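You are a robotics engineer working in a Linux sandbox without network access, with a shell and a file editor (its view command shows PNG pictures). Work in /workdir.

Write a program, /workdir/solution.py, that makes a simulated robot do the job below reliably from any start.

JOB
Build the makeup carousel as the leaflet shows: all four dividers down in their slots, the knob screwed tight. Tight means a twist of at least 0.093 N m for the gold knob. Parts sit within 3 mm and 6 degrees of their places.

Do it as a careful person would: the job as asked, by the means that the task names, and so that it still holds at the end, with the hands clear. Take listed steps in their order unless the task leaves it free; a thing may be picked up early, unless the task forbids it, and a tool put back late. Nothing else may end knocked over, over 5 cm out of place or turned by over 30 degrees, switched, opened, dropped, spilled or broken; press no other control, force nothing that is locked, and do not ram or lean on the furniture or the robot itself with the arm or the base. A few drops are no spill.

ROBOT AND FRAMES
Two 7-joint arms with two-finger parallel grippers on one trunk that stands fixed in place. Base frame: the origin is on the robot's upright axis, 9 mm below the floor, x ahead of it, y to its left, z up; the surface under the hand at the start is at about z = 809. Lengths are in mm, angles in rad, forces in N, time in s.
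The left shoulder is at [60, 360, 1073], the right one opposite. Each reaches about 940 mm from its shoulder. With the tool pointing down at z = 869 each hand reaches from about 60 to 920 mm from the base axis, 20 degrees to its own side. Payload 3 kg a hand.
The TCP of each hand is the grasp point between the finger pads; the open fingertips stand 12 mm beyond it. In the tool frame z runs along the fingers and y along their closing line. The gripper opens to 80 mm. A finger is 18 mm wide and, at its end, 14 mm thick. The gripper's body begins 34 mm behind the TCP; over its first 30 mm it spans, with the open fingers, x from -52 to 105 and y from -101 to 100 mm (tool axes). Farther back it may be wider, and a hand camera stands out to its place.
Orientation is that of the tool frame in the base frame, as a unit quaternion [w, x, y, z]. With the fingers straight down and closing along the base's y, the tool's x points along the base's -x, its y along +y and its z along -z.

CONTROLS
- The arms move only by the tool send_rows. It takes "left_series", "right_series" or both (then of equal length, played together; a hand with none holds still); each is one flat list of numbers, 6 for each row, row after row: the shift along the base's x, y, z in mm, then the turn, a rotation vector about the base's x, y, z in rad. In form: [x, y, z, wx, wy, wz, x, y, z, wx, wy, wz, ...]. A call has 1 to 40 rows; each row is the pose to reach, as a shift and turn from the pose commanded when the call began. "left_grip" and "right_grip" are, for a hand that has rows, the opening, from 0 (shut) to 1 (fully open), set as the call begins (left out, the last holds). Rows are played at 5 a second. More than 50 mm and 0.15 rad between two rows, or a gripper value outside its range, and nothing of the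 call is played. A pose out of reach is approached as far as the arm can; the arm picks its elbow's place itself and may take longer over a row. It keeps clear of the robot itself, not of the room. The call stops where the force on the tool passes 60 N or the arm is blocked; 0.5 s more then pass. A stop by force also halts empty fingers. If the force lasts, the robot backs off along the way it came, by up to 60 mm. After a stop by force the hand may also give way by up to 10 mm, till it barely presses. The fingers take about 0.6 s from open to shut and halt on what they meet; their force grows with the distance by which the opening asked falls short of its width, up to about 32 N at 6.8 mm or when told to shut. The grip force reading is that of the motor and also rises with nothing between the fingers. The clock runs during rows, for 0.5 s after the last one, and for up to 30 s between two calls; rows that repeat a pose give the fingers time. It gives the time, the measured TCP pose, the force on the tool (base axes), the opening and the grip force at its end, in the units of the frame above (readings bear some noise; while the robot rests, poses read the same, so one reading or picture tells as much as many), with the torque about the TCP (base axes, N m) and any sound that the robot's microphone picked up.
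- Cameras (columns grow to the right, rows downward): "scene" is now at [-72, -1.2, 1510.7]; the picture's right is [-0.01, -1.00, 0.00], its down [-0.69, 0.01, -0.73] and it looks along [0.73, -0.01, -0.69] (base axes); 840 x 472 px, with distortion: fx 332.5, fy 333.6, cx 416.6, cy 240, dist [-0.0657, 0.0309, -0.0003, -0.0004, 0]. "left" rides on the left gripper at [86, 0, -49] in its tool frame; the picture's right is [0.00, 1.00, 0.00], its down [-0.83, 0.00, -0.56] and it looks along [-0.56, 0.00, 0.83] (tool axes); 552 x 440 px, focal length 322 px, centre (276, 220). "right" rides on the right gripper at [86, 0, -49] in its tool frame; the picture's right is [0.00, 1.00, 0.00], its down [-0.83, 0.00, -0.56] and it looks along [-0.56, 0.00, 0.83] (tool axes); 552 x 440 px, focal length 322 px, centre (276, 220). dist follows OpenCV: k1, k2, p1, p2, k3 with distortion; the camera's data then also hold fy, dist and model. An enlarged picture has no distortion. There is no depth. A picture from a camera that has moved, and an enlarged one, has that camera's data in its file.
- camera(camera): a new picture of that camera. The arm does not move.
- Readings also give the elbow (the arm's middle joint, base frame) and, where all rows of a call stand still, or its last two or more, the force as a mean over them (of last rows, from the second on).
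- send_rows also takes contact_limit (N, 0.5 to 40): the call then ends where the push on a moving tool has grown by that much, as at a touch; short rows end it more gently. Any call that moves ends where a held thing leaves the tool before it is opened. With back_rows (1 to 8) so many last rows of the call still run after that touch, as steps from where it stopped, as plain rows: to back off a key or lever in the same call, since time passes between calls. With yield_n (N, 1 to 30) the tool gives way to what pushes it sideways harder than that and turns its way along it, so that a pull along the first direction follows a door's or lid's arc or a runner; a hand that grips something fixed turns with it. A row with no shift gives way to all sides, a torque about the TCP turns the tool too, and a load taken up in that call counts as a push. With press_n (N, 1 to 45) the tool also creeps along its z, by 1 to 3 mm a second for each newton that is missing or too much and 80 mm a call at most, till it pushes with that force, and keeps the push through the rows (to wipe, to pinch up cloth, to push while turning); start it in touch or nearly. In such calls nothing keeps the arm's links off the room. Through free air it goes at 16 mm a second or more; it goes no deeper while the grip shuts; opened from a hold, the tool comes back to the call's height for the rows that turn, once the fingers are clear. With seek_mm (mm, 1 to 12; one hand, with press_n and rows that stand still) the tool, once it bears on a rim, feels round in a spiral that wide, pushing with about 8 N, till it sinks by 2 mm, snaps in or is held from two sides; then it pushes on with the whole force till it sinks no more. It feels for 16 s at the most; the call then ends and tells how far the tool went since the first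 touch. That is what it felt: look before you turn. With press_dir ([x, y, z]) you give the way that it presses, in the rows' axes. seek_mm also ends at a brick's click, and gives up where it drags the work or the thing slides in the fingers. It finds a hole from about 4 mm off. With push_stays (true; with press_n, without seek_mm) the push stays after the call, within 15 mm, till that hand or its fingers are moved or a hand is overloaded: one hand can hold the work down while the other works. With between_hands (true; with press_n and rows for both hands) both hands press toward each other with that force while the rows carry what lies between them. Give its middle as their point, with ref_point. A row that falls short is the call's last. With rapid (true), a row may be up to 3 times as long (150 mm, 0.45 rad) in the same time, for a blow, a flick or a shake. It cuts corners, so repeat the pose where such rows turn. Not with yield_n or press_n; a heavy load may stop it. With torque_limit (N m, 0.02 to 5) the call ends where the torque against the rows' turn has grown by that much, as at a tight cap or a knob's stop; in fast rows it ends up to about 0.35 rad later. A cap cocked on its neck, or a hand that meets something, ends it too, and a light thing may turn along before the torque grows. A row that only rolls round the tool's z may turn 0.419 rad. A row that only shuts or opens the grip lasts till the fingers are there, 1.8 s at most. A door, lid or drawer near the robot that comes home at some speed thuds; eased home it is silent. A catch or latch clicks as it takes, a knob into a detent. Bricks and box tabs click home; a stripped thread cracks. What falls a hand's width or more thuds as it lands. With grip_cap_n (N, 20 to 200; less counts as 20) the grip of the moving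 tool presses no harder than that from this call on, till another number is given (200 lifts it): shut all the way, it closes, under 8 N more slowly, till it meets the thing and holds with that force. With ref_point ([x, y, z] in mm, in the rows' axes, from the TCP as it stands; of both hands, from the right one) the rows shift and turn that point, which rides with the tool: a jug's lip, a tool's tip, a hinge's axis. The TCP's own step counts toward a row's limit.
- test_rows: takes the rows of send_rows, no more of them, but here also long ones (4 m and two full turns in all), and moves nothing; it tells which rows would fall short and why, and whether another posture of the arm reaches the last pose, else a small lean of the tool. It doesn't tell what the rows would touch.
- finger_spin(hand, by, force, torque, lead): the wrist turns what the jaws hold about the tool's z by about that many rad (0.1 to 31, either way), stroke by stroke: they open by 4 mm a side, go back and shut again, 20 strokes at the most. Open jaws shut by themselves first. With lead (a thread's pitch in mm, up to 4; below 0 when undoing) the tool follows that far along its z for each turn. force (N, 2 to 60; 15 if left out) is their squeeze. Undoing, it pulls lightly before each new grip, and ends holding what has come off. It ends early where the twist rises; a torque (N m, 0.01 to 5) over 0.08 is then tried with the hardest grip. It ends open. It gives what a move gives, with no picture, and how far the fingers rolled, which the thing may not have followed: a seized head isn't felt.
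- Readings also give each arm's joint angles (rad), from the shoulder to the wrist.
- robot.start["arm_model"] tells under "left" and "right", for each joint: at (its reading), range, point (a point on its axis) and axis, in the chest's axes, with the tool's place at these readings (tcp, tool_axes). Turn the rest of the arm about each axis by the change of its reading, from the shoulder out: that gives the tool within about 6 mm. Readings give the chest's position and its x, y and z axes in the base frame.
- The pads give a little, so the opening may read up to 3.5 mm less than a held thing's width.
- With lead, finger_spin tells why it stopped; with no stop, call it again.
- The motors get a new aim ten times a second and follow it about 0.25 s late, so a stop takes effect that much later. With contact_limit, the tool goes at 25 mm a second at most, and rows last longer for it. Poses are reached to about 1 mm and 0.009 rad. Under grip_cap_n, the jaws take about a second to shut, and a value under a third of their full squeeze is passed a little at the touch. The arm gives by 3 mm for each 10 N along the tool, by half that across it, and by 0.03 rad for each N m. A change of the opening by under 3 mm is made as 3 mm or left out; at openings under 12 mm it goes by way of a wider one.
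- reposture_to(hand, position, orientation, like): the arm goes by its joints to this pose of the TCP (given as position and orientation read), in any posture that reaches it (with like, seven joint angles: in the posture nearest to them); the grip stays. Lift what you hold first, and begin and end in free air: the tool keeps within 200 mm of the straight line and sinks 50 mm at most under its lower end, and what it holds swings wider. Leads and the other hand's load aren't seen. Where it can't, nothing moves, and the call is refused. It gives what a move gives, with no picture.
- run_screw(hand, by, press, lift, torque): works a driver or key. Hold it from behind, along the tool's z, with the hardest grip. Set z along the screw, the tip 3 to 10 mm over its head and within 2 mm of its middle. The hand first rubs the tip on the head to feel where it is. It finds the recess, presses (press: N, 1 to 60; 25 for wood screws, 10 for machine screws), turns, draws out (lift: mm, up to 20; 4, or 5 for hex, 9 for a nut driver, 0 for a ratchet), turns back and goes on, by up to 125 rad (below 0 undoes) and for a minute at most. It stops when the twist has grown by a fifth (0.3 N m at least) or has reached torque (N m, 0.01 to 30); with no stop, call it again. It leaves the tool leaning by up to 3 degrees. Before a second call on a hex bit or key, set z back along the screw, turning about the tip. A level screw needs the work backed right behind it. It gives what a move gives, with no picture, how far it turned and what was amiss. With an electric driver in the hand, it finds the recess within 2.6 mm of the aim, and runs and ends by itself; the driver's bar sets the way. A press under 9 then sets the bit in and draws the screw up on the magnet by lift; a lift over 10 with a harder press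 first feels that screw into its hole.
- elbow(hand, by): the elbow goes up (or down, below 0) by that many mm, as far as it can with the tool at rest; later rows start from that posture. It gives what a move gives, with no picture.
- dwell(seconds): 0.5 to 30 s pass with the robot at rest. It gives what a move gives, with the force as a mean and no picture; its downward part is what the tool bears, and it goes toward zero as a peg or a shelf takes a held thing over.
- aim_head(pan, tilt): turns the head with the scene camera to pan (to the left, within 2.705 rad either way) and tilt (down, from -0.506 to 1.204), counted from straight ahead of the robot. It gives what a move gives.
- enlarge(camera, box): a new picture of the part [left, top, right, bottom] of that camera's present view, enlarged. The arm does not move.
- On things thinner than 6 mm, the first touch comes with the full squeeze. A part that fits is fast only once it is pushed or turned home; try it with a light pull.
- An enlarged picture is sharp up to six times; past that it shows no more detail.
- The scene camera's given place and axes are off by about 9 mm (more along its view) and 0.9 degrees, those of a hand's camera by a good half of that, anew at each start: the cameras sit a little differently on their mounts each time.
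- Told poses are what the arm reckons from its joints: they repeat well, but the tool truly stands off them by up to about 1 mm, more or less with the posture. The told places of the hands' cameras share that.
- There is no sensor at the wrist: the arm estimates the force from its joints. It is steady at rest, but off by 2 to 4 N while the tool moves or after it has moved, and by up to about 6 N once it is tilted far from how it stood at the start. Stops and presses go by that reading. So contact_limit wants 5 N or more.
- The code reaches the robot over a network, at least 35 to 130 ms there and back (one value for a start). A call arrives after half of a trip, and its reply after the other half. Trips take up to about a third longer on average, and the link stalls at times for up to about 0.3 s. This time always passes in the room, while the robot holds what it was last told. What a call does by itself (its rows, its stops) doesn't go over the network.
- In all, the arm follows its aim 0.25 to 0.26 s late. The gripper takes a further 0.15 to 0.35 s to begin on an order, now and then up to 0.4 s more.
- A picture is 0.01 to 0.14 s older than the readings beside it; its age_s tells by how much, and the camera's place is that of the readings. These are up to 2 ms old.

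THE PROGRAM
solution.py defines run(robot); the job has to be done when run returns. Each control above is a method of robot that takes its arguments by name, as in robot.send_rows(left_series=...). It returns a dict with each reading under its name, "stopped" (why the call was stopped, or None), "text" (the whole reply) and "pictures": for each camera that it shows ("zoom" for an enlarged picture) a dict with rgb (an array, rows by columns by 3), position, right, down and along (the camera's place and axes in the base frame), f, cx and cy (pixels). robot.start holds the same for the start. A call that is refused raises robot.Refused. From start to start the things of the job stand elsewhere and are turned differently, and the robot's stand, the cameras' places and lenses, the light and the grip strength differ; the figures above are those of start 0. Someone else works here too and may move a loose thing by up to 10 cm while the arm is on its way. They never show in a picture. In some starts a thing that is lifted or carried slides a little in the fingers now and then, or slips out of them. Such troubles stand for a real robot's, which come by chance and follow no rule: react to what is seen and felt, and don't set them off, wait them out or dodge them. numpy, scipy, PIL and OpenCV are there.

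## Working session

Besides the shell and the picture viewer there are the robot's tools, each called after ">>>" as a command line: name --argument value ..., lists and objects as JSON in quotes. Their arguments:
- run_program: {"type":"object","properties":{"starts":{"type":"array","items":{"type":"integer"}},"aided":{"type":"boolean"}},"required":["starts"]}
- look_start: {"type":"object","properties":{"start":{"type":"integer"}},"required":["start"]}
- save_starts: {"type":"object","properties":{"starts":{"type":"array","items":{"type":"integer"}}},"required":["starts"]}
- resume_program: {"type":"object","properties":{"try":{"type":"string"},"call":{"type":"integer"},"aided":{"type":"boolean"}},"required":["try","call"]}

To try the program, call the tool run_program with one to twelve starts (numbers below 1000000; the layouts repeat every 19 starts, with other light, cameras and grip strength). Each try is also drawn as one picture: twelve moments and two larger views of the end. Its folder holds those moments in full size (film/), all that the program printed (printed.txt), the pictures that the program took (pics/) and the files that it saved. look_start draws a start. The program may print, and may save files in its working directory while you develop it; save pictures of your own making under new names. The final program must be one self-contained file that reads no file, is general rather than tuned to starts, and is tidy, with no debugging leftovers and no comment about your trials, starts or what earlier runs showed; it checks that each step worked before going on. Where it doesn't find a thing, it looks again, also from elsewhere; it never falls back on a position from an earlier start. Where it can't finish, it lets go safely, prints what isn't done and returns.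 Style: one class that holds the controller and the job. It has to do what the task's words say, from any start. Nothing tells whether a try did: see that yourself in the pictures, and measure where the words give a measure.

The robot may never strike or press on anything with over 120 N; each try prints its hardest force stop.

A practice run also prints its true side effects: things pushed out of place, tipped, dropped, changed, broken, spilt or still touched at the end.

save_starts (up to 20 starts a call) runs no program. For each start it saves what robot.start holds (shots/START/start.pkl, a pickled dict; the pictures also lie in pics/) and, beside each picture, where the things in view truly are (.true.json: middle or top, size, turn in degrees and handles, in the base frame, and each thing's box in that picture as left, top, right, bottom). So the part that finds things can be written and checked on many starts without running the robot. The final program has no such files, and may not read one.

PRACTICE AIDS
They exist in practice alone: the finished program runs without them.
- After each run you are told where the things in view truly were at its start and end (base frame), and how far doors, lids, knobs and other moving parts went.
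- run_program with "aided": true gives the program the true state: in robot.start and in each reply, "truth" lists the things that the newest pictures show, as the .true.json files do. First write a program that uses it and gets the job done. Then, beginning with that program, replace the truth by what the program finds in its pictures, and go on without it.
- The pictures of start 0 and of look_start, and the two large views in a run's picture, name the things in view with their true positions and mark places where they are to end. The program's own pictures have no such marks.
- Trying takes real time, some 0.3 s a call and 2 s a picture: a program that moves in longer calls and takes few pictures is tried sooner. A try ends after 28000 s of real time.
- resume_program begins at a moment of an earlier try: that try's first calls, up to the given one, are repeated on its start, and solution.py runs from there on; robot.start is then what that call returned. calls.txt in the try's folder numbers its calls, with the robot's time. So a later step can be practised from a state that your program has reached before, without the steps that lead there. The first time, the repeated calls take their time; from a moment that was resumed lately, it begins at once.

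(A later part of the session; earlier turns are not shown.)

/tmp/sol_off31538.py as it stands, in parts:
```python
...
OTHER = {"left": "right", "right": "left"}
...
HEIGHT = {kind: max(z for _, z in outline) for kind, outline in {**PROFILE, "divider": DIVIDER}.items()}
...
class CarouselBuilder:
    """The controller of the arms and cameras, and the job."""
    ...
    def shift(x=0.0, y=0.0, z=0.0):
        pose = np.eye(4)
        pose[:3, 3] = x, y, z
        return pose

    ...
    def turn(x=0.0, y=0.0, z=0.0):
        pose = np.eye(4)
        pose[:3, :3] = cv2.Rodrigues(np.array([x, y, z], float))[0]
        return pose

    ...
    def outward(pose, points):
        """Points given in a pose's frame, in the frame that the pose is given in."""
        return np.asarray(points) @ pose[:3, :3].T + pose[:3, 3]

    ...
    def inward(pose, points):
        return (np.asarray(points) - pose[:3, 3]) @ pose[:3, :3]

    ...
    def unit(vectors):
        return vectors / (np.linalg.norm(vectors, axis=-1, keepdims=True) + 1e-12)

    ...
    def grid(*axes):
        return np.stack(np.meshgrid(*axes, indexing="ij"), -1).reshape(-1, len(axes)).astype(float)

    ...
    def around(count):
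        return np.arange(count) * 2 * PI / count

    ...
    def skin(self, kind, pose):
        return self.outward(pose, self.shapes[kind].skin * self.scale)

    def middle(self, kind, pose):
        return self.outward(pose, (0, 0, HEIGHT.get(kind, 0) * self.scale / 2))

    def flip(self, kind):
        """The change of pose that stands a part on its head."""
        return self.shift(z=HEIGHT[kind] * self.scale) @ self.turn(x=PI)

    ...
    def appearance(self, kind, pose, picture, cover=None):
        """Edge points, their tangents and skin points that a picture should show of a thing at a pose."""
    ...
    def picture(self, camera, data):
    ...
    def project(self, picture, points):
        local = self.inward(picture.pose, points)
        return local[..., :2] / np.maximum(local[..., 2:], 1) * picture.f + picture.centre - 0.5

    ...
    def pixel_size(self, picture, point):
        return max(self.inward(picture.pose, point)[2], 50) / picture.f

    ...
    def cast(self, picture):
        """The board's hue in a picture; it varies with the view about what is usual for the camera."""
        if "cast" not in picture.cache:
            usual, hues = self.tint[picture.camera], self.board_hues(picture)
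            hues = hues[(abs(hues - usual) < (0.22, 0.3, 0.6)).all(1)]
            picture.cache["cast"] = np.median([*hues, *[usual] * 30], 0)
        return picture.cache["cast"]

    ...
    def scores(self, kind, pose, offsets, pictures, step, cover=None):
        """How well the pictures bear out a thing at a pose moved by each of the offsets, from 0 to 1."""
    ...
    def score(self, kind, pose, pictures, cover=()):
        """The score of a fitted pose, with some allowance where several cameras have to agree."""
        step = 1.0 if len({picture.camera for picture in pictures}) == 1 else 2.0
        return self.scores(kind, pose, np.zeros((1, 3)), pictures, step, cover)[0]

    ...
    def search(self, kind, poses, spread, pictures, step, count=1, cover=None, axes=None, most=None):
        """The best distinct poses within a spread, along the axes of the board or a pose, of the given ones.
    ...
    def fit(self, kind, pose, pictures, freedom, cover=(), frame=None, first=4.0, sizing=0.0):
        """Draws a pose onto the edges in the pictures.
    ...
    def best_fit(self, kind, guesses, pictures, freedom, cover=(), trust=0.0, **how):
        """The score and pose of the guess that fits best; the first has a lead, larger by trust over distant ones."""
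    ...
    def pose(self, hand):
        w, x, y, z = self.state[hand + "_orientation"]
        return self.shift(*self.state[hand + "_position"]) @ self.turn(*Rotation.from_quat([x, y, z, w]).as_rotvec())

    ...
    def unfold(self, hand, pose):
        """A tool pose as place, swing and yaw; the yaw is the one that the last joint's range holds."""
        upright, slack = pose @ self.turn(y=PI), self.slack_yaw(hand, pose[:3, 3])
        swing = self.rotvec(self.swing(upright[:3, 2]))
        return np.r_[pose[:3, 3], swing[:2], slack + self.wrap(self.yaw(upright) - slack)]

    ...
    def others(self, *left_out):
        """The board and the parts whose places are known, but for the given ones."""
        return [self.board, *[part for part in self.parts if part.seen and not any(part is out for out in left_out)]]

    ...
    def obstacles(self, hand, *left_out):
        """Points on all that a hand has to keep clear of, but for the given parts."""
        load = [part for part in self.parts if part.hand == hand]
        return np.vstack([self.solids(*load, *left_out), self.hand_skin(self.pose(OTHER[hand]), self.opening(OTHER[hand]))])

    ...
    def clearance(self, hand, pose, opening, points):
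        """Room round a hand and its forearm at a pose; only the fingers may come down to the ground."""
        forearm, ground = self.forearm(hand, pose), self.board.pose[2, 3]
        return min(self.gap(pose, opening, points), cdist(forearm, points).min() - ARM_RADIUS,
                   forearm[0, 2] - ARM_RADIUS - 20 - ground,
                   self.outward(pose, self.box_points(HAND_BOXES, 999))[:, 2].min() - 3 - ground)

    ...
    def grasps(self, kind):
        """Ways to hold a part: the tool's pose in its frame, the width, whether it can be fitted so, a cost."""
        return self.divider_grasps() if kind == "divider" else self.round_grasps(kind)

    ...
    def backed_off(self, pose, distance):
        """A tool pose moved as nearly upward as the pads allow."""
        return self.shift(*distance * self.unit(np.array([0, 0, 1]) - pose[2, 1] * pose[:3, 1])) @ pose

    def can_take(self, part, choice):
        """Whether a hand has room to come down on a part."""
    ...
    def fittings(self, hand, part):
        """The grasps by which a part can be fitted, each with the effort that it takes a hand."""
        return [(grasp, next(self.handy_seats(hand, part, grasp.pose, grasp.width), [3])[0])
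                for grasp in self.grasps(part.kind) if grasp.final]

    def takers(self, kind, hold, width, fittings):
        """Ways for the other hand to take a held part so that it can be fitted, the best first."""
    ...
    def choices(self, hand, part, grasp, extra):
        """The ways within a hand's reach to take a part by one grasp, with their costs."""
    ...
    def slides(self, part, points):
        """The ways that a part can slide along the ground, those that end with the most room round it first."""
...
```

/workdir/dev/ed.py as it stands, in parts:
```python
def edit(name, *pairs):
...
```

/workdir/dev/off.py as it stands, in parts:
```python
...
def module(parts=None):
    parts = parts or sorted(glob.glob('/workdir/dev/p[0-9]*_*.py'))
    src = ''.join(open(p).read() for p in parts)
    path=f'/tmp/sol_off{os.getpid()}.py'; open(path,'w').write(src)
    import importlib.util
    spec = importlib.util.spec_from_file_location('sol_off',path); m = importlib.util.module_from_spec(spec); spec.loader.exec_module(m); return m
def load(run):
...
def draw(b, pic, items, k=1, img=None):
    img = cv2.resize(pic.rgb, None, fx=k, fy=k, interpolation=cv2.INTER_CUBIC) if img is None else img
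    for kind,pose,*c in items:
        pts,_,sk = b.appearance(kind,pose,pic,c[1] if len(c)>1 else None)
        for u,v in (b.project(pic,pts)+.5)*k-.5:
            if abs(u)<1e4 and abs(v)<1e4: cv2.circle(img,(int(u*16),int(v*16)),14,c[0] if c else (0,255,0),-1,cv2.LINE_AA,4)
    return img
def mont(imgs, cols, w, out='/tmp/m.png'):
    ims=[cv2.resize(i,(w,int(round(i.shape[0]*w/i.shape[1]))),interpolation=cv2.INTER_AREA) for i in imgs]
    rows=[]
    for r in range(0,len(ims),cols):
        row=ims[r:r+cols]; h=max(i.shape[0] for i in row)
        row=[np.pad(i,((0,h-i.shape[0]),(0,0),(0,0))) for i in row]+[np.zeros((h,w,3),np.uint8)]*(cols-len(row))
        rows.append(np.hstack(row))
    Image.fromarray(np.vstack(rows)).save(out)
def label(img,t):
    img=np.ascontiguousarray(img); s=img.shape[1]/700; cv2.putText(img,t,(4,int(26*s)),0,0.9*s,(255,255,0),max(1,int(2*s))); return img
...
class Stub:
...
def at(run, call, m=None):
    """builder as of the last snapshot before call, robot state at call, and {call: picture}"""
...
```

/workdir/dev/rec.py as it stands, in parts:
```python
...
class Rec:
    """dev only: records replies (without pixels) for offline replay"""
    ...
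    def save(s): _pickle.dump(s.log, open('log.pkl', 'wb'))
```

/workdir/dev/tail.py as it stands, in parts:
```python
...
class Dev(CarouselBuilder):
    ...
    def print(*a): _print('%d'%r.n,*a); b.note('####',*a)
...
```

View /tmp/m.png

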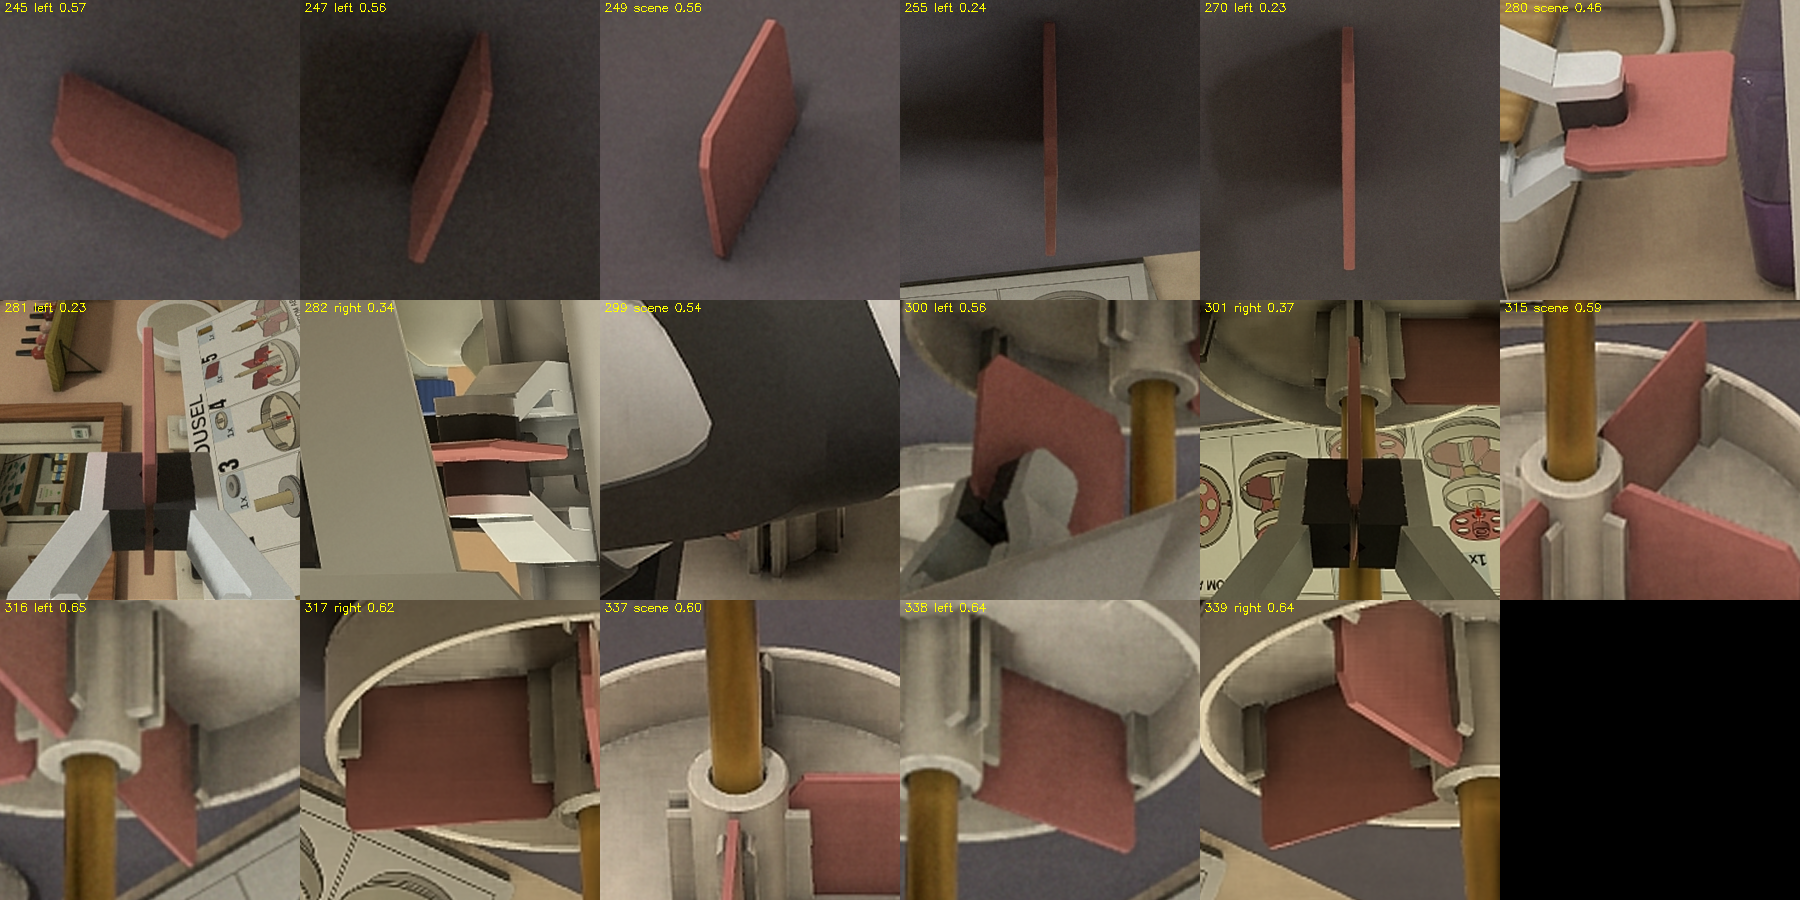

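```bash
cd /workdir/dev; cat > mkflip.py <<'E'
"""collect per-picture divider samples (with truth flip) -> /tmp/flip_RUN.pkl"""
import sys; from off import *
m=module(); rng=np.random.default_rng(0)
for run in sys.argv[1:]:
    log=load(run); st=pickle.load(open(f'/workdir/runs/{run}/states.pkl','rb')); b=m.CarouselBuilder(Stub(log[0][2])); out=[]
    vars(b).update(pickle.loads(st[min(st)])); truth=None
    for i,(name,kw,r) in enumerate(log):
        if i in st: vars(b).update(pickle.loads(st[i]))
        if name not in ('camera','enlarge'):
            if name!='test_rows' and i: b.state.update(r)
            continue
        if i<32 or not r.get('truth') or b.parts[8].tried: continue
        pic=b.picture(kw['camera'],list(r['pictures'].values())[0])
        T=[t for t in r['truth'] if NAMES.get(t['name']) and (t['tilt']<3 or t['tilt']>177)]
        things=[SimpleNamespace(kind=NAMES[t['name']],hand=None,pose=b.shift(*t['centre'])@b.turn(z=np.radians(t['yaw']))@b.turn(x=np.pi*(t['tilt']>150))@b.shift(z=-m.HEIGHT[NAMES[t['name']]]*b.scale/2)) for t in T]
        for d in things:
            if d.kind!='divider': continue
            mid=b.middle('divider',d.pose); u=b.project(pic,mid)
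            if not((u>40).all() and (u<np.array(pic.rgb.shape[1::-1])-40).all()): continue
            odd=d.pose[2,2]<0 or 240<i<320 and run=='029_start52'
            if not odd and rng.random()>0.25: continue
            b.cast(pic); out.append((run,i,pic,d.pose,[b.board]+[t for t in things if t is not d],b.scale))
    pickle.dump(out,open(f'/tmp/flip_{run}.pkl','wb')); print(run,len(out),sum(o[3][2,2]<0 for o in out))
E
./py mkflip.py 029_start52 029_start39 029_start40 029_start43 029_start47 029_start51
```

```text
029_start52 165 56
029_start39 59 0
029_start40 72 0
029_start43 60 0
029_start47 84 0
029_start51 83 0
```

```bash
cd /workdir/dev; cat > ev_flip2.py <<'E'
import sys; from off import *
m=module(); b=m.CarouselBuilder(Stub({})); rng=np.random.default_rng(1); R=[]
for f in sorted(glob.glob('/tmp/flip_*.pkl')):
  for run,i,pic,pose,cover,b.scale in pickle.load(open(f,'rb')):
    mid=b.middle('divider',pose); face=abs(b.unit(pic.pose[:3,3]-mid)@pose[:3,1]); z=np.zeros((1,3))
    p0=b.shift(*rng.normal(0,.5,3))@pose; H=[p0,p0@b.flip('divider')]
    F=[b.fit('divider',h,[pic],(1.5,1.5,1.5,0.01,0.01,0.01),cover,first=2.5) for h in H]
    row=[int(run[9:]),i,pose[2,2]<0,face,b.pixel_size(pic,mid),max(b.score('divider',h,[pic],cover) for h in F),len(b.appearance('corners',F[0],pic,cover)[0])]
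    for step in (2,1,0.6):
        row.append(np.subtract(*[b.scores('corners',h,z,[pic],step,cover)[0] for h in F]))
    row.append(np.subtract(*[b.scores('divider',h,z,[pic],0.8,cover)[0] for h in F]))
    R.append(row)
R=np.array(R,float); np.save('/tmp/R.npy',R); np.set_printoptions(precision=2,suppress=True,linewidth=150)
for inv in (0,1):
  for lo,hi in ((0,.15),(.15,.3),(.3,.5),(.5,1)):
    S=R[(R[:,2]==inv)&(R[:,3]>=lo)&(R[:,3]<hi)&(R[:,5]>0.55)]
    if len(S): print(inv,lo,len(S),*[np.percentile(S[:,k],(0,10,50)) for k in range(7,11)])
E
time ./py ev_flip2.py
```

```text
0 0 32 [-0.22 -0.16  0.03] [-0.25 -0.2   0.04] [-0.3  -0.2   0.04] [-0.24 -0.1   0.01]
0 0.15 52 [-0.57 -0.35  0.03] [-0.62 -0.19  0.05] [-0.62 -0.19  0.05] [-0.31 -0.07 -0.  ]
0 0.3 100 [-0.51 -0.07  0.22] [-0.5  -0.07  0.24] [-0.5  -0.07  0.24] [-0.18 -0.05  0.02]
0 0.5 199 [-0.4   0.05  0.4 ] [-0.39  0.01  0.44] [-0.39  0.01  0.44] [-0.15 -0.05  0.03]
1 0 5 [-0.23 -0.14  0.09] [-0.26 -0.09  0.2 ] [-0.26 -0.09  0.2 ] [0.03 0.05 0.08]
1 0.15 1 [0.15 0.15 0.15] [0.14 0.14 0.14] [0.14 0.14 0.14] [0.03 0.03 0.03]
1 0.3 1 [0.22 0.22 0.22] [0.3 0.3 0.3] [0.3 0.3 0.3] [0.15 0.15 0.15]
1 0.5 28 [0.14 0.19 0.42] [0.08 0.19 0.39] [0.08 0.19 0.39] [-0.01  0.08  0.14]
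real	1m14.391s
user	1m12.773s
sys	0m2.182s
```

```bash
cd /workdir/dev; cat > /tmp/f2.py <<'E'
from off import *
m=module(); b=m.CarouselBuilder(Stub({})); R=np.load('/tmp/R.npy'); rng=np.random.default_rng(1)
S=[s for f in sorted(glob.glob('/tmp/flip_*.pkl')) for s in pickle.load(open(f,'rb'))]
idx=[k for k in np.argsort(R[:,8]) if R[k,3]>0.35 and R[k,5]>0.55][:18]; ims=[]
for k in idx:
    run,i,pic,pose,cover,b.scale=S[k]; mid=b.middle('divider',pose)
    pose=b.fit('divider',pose,[pic],(1.5,1.5,1.5,0.01,0.01,0.01),cover,first=2.5)
    im=draw(b,pic,[('corners',pose,(0,255,0),cover),('corners',pose@b.flip('divider'),(0,200,255),cover)],k=2)
    u,v=2*b.project(pic,mid); r=2*42/b.pixel_size(pic,mid)
    M=np.array([[150/r,0,150-u*150/r],[0,150/r,150-v*150/r]]); ims.append(label(cv2.warpAffine(im,M,(300,300),flags=cv2.INTER_CUBIC),f'{run[9:]} {i} {R[k,8]:.2f} s{R[k,5]:.2f}'))
mont(ims,6,300)
E
./py /tmp/f2.py
```

```text
(no output)
```

View /tmp/m.png

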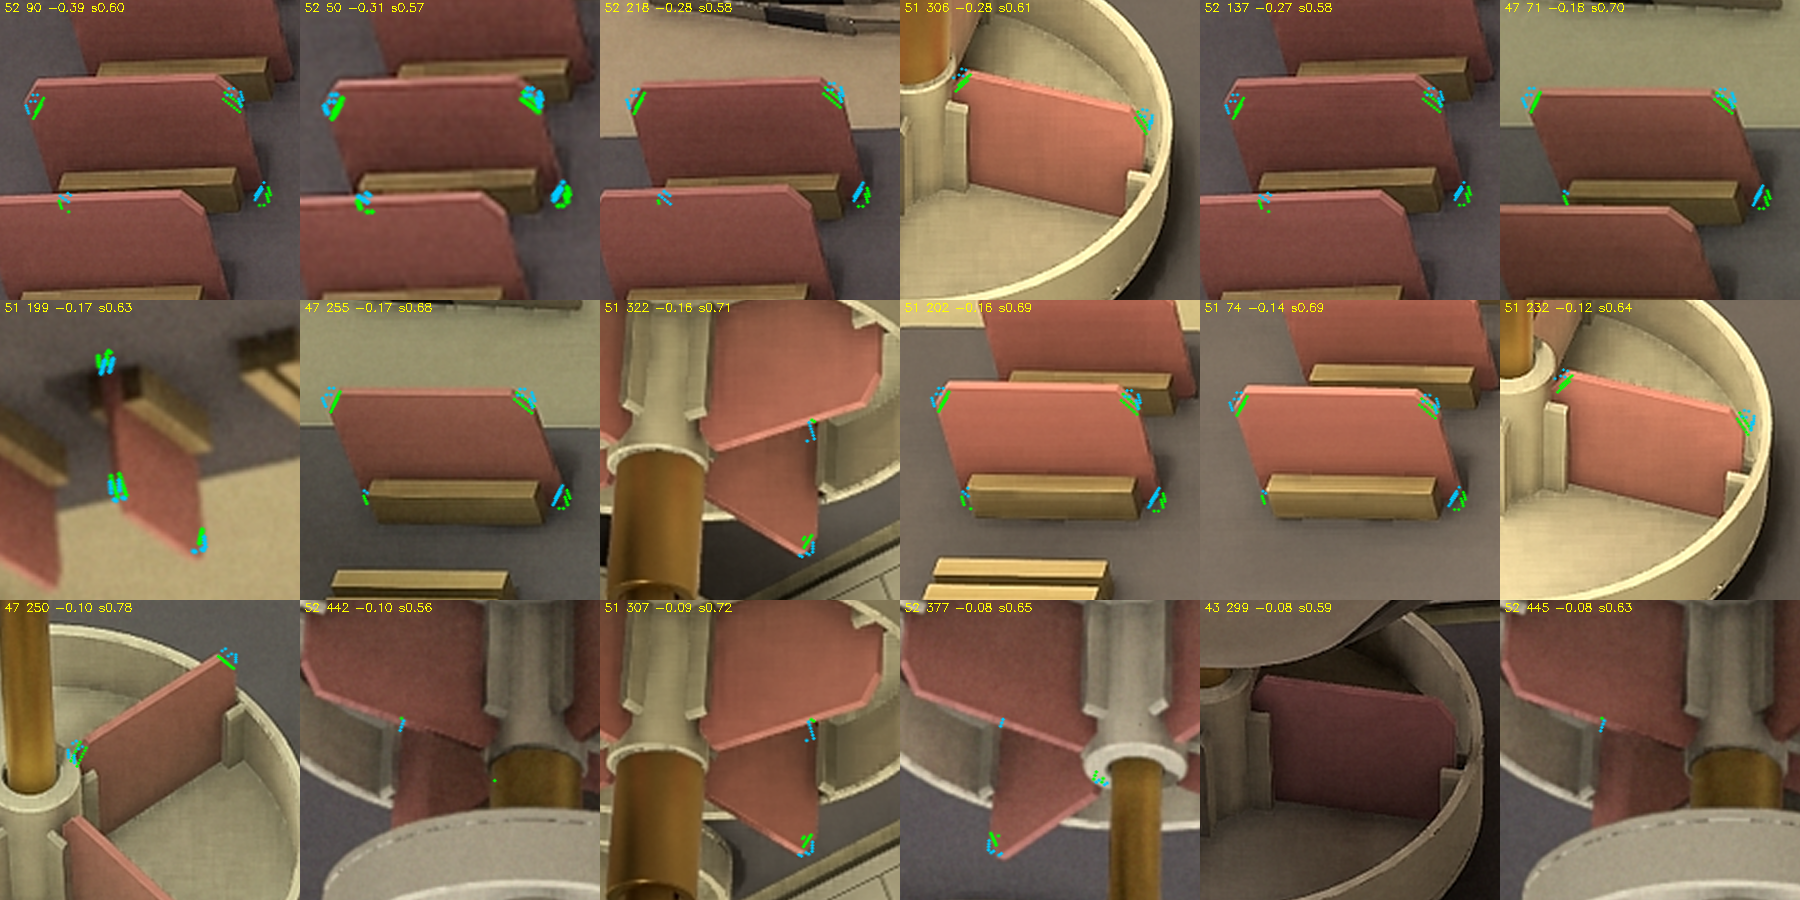

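```bash
cd /workdir/dev; cat > /tmp/f3.py <<'E'
from off import *
m=module(); b=m.CarouselBuilder(Stub({})); R=np.load('/tmp/R.npy')
S=[s for f in sorted(glob.glob('/tmp/flip_*.pkl')) for s in pickle.load(open(f,'rb'))]
q=R[:,4]/np.maximum(R[:,3],0.01)
idx=[k for k in np.argsort(q) if R[k,5]>0.7 and R[k,6]>30][:9]+[k for k in np.argsort(q) if R[k,1] in (245,249) and R[k,0]==52 and R[k,5]>0.7][:2]+[k for k in np.argsort(q) if R[k,2] and R[k,5]>0.7][:1]; ims=[]
for k in idx:
    run,i,pic,pose,cover,b.scale=S[k]
    g=b.search('divider',[pose],(4,4,4),[pic],0.8,cover=cover)
    sc,pose=b.best_fit('divider',[pose]+g,[pic],(1.5,1.5,1.5,0.01,0.01,0.01),cover,first=1.5)
    side=np.sign(b.inward(pose,pic.pose[:3,3])[1])*1.3
    X,Z=np.meshgrid(np.arange(-36,36,1/8),np.arange(50,-6,-1/8)); pts=b.outward(pose,np.stack([X,0*X+side,Z],-1)*b.scale)
    im=cv2.remap(pic.rgb,b.project(pic,pts).astype(np.float32),None,cv2.INTER_CUBIC)
    for x,z in m.DIVIDER: cv2.circle(im,(int((x+36)*8),int((50-z)*8)),2,(0,255,0),-1)
    ims.append(label(im,f'{run[9:]} {i} {pic.camera} {R[k,4]:.2f} f{R[k,3]:.2f} s{sc:.2f}'))
mont(ims,3,576)
E
./py /tmp/f3.py
```

```text
(no output)
```

View /tmp/m.png

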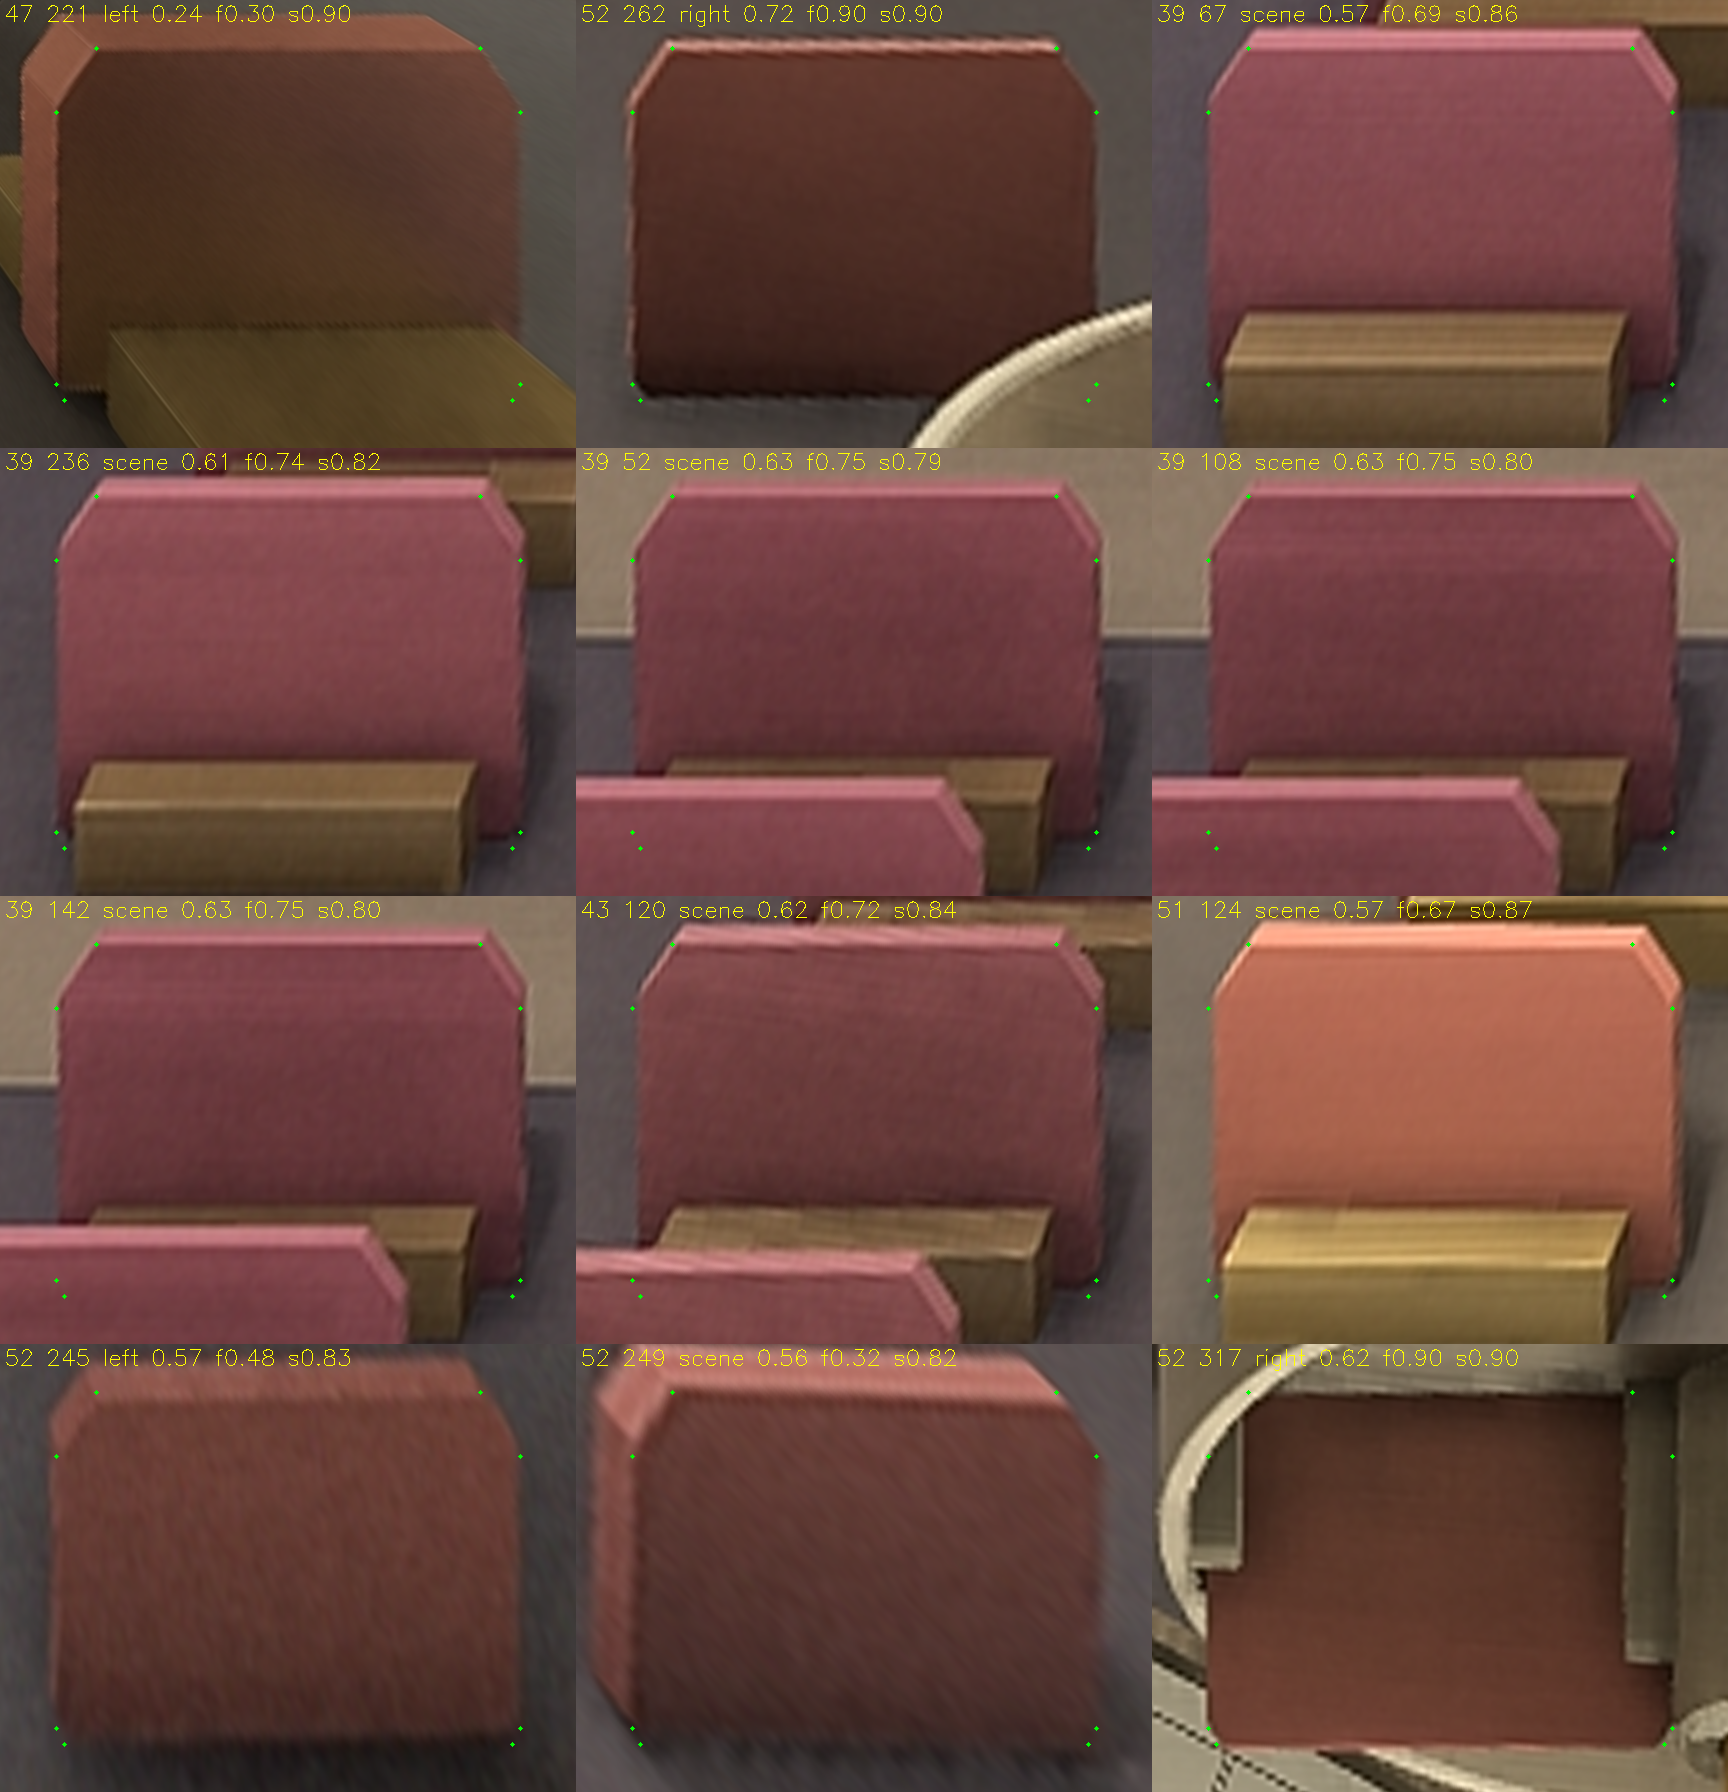

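```bash
cd /workdir/dev; cat > ev_flip2.py <<'E'
import sys; from off import *
m=module(); b=m.CarouselBuilder(Stub({})); rng=np.random.default_rng(1); R=[]
for f in sorted(glob.glob('/tmp/flip_*.pkl')):
  for run,i,pic,pose,cover,b.scale in pickle.load(open(f,'rb')):
    mid=b.middle('divider',pose); face=abs(b.unit(pic.pose[:3,3]-mid)@pose[:3,1]); z=np.zeros((1,3))
    p0=b.shift(*rng.normal(0,.7,3))@pose; H=[p0,p0@b.flip('divider')]
    G=[b.search('divider',[h],(4,4,0),[pic],0.6,cover=cover,axes=pic.pose)[0] for h in H]
    F=[b.fit('divider',h,[pic],(1,1,1,0.01,0.01,0.01),cover,first=0.9) for h in G]
    row=[int(run[9:]),i,pose[2,2]<0,face,b.pixel_size(pic,mid),max(b.score('divider',h,[pic],cover) for h in G),len(b.appearance('corners',F[0],pic,cover)[0])]
    row.append(np.subtract(*[b.score('corners',h,[pic],cover) for h in G]))
    row.append(np.subtract(*[b.score('corners',h,[pic],cover) for h in F]))
    off=b.grid(np.arange(-3,3.1,.5),np.arange(-3,3.1,.5),[0])@pic.pose[:3,:3].T
    row.append(np.subtract(*[b.scores('corners',h,off,[pic],1,cover).max() for h in H]))
    row.append(np.subtract(*[b.score('divider',h,[pic],cover) for h in G]))
    R.append(row); pic.cache={'cast':pic.cache['cast']}
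R=np.array(R,float); np.save('/tmp/R.npy',R); np.set_printoptions(precision=2,suppress=True,linewidth=150)
for inv in (0,1):
  for lo,hi in ((0,.15),(.15,.3),(.3,.5),(.5,1)):
    S=R[(R[:,2]==inv)&(R[:,3]>=lo)&(R[:,3]<hi)&(R[:,5]>0.6)]
    if len(S): print(inv,lo,len(S),*[np.percentile(S[:,k],(0,3,10,50)) for k in range(7,11)])
E
time ./py ev_flip2.py
```

```text
0 0 33 [-0.29 -0.22 -0.18  0.06] [-0.4  -0.23 -0.16  0.03] [-0.25 -0.25 -0.23  0.  ] [-0.12 -0.1  -0.06  0.01]
0 0.15 70 [-0.56 -0.36 -0.29  0.06] [-0.42 -0.34 -0.25  0.05] [-0.54 -0.47 -0.34  0.  ] [-0.12 -0.11 -0.08 -0.03]
0 0.3 111 [-0.14 -0.06  0.    0.25] [-0.16 -0.06  0.01  0.25] [-0.3  -0.21 -0.05  0.18] [-0.13 -0.06 -0.04  0.02]
0 0.5 215 [-0.14  0.02  0.17  0.51] [-0.08  0.03  0.2   0.51] [-0.36 -0.1   0.09  0.31] [-0.09 -0.04 -0.01  0.05]
1 0 6 [-0.27 -0.25 -0.19  0.29] [-0.21 -0.2  -0.2   0.26] [-0.15 -0.12 -0.05  0.27] [0.04 0.04 0.05 0.19]
1 0.15 1 [0.33 0.33 0.33 0.33] [0.16 0.16 0.16 0.16] [0.17 0.17 0.17 0.17] [0.07 0.07 0.07 0.07]
1 0.3 3 [0.04 0.04 0.06 0.13] [0.11 0.11 0.11 0.12] [0.12 0.13 0.15 0.25] [0.04 0.04 0.04 0.05]
1 0.5 29 [0.11 0.12 0.19 0.33] [0.08 0.17 0.19 0.33] [0.09 0.1  0.14 0.27] [0.06 0.07 0.09 0.13]
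real	1m6.109s
user	0m58.206s
sys	0m5.971s
```

```bash
cd /workdir/dev; cat ed.py; cat > /tmp/e.py <<'E'
from ed import edit
edit('p4','''        if part.kind == "divider" and score > least - 0.2:
            flipped = pose @ self.flip(part.kind)
            if self.score("corners", flipped, pictures, cover) > self.score("corners", pose, pictures, cover) + 0.08:
                score, pose = self.best_fit(part.kind, [flipped], pictures, freedom, cover, **how)
''','''        if part.kind == "divider" and score > least - 0.2 and self.inversion(pose, pictures, cover) > 0.2 * part.seen:
            score, pose = self.best_fit(part.kind, [pose @ self.flip(part.kind)], pictures, freedom, cover, **how)
''','''    def confirm(self, part,''','''    def inversion(self, pose, pictures, cover):
        """How strongly the pictures of a divider's face show its cut corners at what a pose takes for its underside."""
        evidence = 0.0
        for picture, (sign, guess) in itertools.product(pictures, ((-1, pose), (1, pose @ self.flip("divider")))):
            if abs(self.unit(self.inward(pose, picture.pose[:3, 3]))[1]) > 0.3:
                shown = self.search("divider", [guess], (4, 4, 0), [picture], 0.6, cover=cover, axes=picture.pose)[0]
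                evidence += sign * self.score("corners", shown, [picture], cover)
        return evidence

    def confirm(self, part,''')
E
./py /tmp/e.py; cat > /tmp/g.py <<'E'
from off import *
m,b,P=at('029_start52',320); part=next(p for p in b.parts if not p.fitted)
print(b.inward(b.foot.pose,b.middle('divider',part.pose)),b.foot.pose[:3,3],b.inward(b.board.pose,b.foot.pose[:3,3]))
for hand in m.SIDE:
  for gi,g in enumerate(b.grasps('divider')):
    for c in b.choices(hand,part,g,0)[1::2]:
        pose=part.pose@c.symmetry@g.pose; pts=b.obstacles(hand,part)
        print(hand,gi,b.unfold(hand,pose).round(2),round(c.cost,2),b.can_take(part,c),[round(b.clearance(hand,b.backed_off(pose,h),c.opening,pts),1) for h in (0,10,20,40,60,90,120)])
E
./py /tmp/g.py
```

```text
def edit(name, *pairs):
    import glob
    p=glob.glob(f'/workdir/dev/{name}*.py')[0]; s=open(p).read()
    for old,new in zip(pairs[::2],pairs[1::2]):
        if isinstance(old,tuple):
            a=s.index(old[0]); e=s.index(old[1],a) if old[1] else len(s); s=s[:a]+new+s[e:]
        else:
            assert s.count(old)==1,(s.count(old),old); s=s.replace(old,new)
    open(p,'w').write(s)
[ 35.30377287 -23.12452169  47.32913916] [659.22242467  46.82536926 805.86106534] [-30.13064825  19.14075528   0.        ]
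left 8 [ 6.7828e+02  3.5810e+01  8.7293e+02 -2.5000e-01 -4.7000e-01 -3.6400e+00] 1.52 False [np.float64(-19.8), np.float64(-20.6), np.float64(-19.7), np.float64(-17.9), np.float64(-7.8), np.float64(8.8), np.float64(20.4)]
left 9 [ 6.9587e+02  2.6280e+01  8.7312e+02  0.0000e+00 -1.0000e-02 -5.0000e-01] 0.85 False [np.float64(-9.3), np.float64(-9.5), np.float64(-6.3), np.float64(8.8), np.float64(16.4), np.float64(27.0), np.float64(30.0)]
left 9 [ 6.9587e+02  2.6280e+01  8.7312e+02  0.0000e+00 -1.0000e-02 -3.6400e+00] 1.52 False [np.float64(-14.2), np.float64(-14.2), np.float64(-14.3), np.float64(-14.4), np.float64(-2.3), np.float64(27.0), np.float64(30.0)]
left 10 [ 6.7828e+02  3.5810e+01  8.7293e+02 -2.5000e-01 -4.7000e-01 -5.0000e-01] 0.71 False [np.float64(-19.8), np.float64(-20.6), np.float64(-19.7), np.float64(-17.9), np.float64(-7.8), np.float64(8.8), np.float64(20.4)]
right 8 [ 6.7828e+02  3.5810e+01  8.7293e+02 -2.5000e-01 -4.7000e-01  2.6400e+00] 0.77 False [np.float64(-19.8), np.float64(-20.6), np.float64(-19.7), np.float64(-17.9), np.float64(-7.8), np.float64(8.8), np.float64(20.4)]
right 9 [ 6.9587e+02  2.6280e+01  8.7312e+02  0.0000e+00 -1.0000e-02 -5.0000e-01] 0.98 False [np.float64(-9.3), np.float64(-9.5), np.float64(-6.3), np.float64(8.8), np.float64(16.4), np.float64(27.0), np.float64(30.0)]
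right 9 [ 6.9587e+02  2.6280e+01  8.7312e+02  0.0000e+00 -1.0000e-02  2.6500e+00] 0.98 False [np.float64(-14.2), np.float64(-14.2), np.float64(-14.3), np.float64(-14.4), np.float64(-2.3), np.float64(27.0), np.float64(30.0)]
right 10 [ 6.7828e+02  3.5810e+01  8.7293e+02 -2.5000e-01 -4.7000e-01 -5.0000e-01] 0.89 False [np.float64(-19.8), np.float64(-20.6), np.float64(-19.7), np.float64(-17.9), np.float64(-7.8), np.float64(8.8), np.float64(20.4)]
```

```bash
cd /workdir/dev; cat > /tmp/e.py <<'E'
from ed import edit
edit('p5','''        for lean in self.around(12):
            x, z = np.clip(''','''        grasps += [SimpleNamespace(pose=self.flip("divider") @ grasp.pose, width=2.6, final=False, cost=0.1)
                   for grasp in grasps]
        for lean in self.around(12):
            x, z = np.clip(''','''least = min(solid.query(skin)[0].min() - 0.7, 2.5)''','''least = np.clip(solid.query(skin)[0].min() - 0.7, 1, 2.5)''')
E
./py /tmp/e.py; cat > /tmp/g.py <<'E'
from off import *
import time,resource,cProfile,pstats
m,b,P=at('029_start52',320); part=next(p for p in b.parts if not p.fitted)
print('slides',len(b.slides(part,b.obstacles('left',part))))
t=time.time(); pr=cProfile.Profile(); c=pr.runcall(b.choose,part); print(c.hand,c.cost,c.grasp.final,time.time()-t); pstats.Stats(pr).sort_stats('cumtime').print_stats(10)
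print('takers',len(b.takers('divider',c.grasp.pose,2.6,b.fittings(m.OTHER[c.hand],part))))
for call in (249,317,339):
    m,b,P=at('029_start52',call,m); part=b.parts[5]; pics=[P[k] for k in sorted(P)[-3:]]
    if call==249: print(part.pose[2,2],b.inversion(part.pose,pics,b.others(part)))
    else:
        m,b2,_=at('029_start52',{317:320,339:346}[call],m); print(b2.parts[5].pose[2,2],b2.inversion(b2.parts[5].pose,pics,b2.others(b2.parts[5])))
E
./py /tmp/g.py | cut -c1-150
```

```text
slides 3
right 1.1169941200255347 False 2.1553330421447754
         690764 function calls (688760 primitive calls) in 2.155 seconds

   Ordered by: cumulative time
   List reduced from 203 to 10 due to restriction <10>

   ncalls  tottime  percall  cumtime  percall filename:lineno(function)
        1    0.000    0.000    2.155    2.155 /tmp/sol_off31701.py:1242(choose)
       31    0.001    0.000    1.983    0.064 /tmp/sol_off31701.py:1247(<genexpr>)
      102    0.005    0.000    1.983    0.019 /tmp/sol_off31701.py:1218(takers)
     1876    0.145    0.000    1.865    0.001 /tmp/sol_off31701.py:808(gap)
 2522/686    0.003    0.000    1.818    0.003 {built-in method builtins.min}
     2448    0.006    0.000    1.815    0.001 /tmp/sol_off31701.py:1223(<genexpr>)
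     3752    0.392    0.000    1.549    0.000 /tmp/sol_off31701.py:263(box_distance)
    63519    1.097    0.000    1.097    0.000 {method 'reduce' of 'numpy.ufunc' objects}
    28140    0.010    0.000    0.722    0.000 {method 'max' of 'numpy.ndarray' objects}


takers 4
-0.9999730502115383 0.5816531920690072
-0.9999229920777686 -1.2217542152529808
0.9999913294088998 0.9139374453571574
```

```bash
cd /workdir/dev; cat > /tmp/e.py <<'E'
from ed import edit
edit('p5','''self.skin(part.kind, part.pose)[::3], self.middle(part.kind, part.pose)
        standing''','''self.skin(part.kind, part.pose), self.middle(part.kind, part.pose)
        standing''','''        ways = [way for way in ways if all(solid.query(skin + way * n / 8)[0].min() > least for n in range(1, 9))]''','''        ways = [way for way in ways if all(solid.query(skin + way * n / 20)[0].min() > least for n in range(3, 21))]''')
edit('tail',"'pics',r.npic)","'pics',r.npic,'MB',__import__('resource').getrusage(0).ru_maxrss//1024)","    r=Rec(robot); r.states","    r=Rec(robot); r.states")
E
./py /tmp/e.py; cat > /tmp/g.py <<'E'
from off import *
import time
m,b,P=at('029_start52',320); part=next(p for p in b.parts if not p.fitted)
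t=time.time(); print('slides',len(b.slides(part,b.obstacles('left',part))),time.time()-t)
for part in b.parts[7:]:
    t=time.time(); print(part.kind,len(b.slides(part,b.obstacles('left',part))),time.time()-t)
E
./py /tmp/g.py; cat res.py; sed -n 305,322p ../runs/029_start52/calls.txt; free -m
```

```text
slides 1 0.05425667762756348
spacer 43 0.6436142921447754
small tray 23 2.369227409362793
plate 36 0.7523205280303955
knob 47 0.7934737205505371
"""res.py RUN CALL [body.py]: builds solution.py for resume_program at a snapshot call (prints the snapshots near it)"""
import pickle,sys,base64,zlib,os
run,call=sys.argv[1],int(sys.argv[2]); st=pickle.load(open(f'/workdir/runs/{run}/states.pkl','rb')); log=pickle.load(open(f'/workdir/runs/{run}/log.pkl','rb'))
k=max(k for k in st if k<=call); state={}
for n,kw,r in log[:k+1]:
    if n not in('camera','enlarge','test_rows'): state.update(r)
state['pictures']=log[0][2]['pictures']; d=pickle.loads(st[k]); d.pop('fixtures')
blob=base64.b85encode(zlib.compress(pickle.dumps((d,state))))
open('/tmp/extra.py','w').write(f'''

import base64 as _b64, zlib as _z
_D,_S=_pickle.loads(_z.decompress(_b64.b85decode({blob!r})))
for _c,_p in _S['pictures'].items(): _p['rgb']=np.zeros((472,840,3) if _c=='scene' else (440,552,3),np.uint8)
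UNTIL={os.environ.get('UNTIL')!r}
class Resumed(Dev):
    def find_kit(s):
        s.robot.start=_S; s.robot.log[0]=('start',{{}},s.robot.strip(_S)); s.state=dict(_S); fresh=vars(s.parts[0]); vars(s).update(_D); s.dividers=s.parts[3:7]; s.count=0
        for p in s.parts: vars(p).update({{k:v for k,v in fresh.items() if k not in vars(p)}})
        s.map_fixtures()
    def add(s,part):
        if part.fitted: return
        s.count+=1
        if UNTIL and s.count>int(UNTIL): raise RuntimeError('practice ends')
        super().add(part)
Dev=Resumed
'''+(open(sys.argv[3]).read() if len(sys.argv)>3 else ''))
os.system('sh /workdir/dev/mk.sh /tmp/extra.py'); print('resume',run,'at call',k)
305 775.5 s send_rows
306 777.6 s send_rows
307 778.2 s test_rows
308 783.2 s send_rows
309 788.3 s send_rows
310 790.1 s send_rows
311 791.4 s send_rows
312 793.0 s send_rows
313 798.9 s send_rows
314 800.7 s send_rows
315 801.1 s enlarge
316 801.5 s enlarge
317 801.9 s enlarge
318 817.7 s enlarge
319 818.1 s enlarge
320 818.5 s enlarge
321 848.7 s test_rows
322 851.1 s send_rows
               total        used        free      shared  buff/cache   available
Mem:            3984         378        3139          13         703        3606
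Swap:              0           0           0
```

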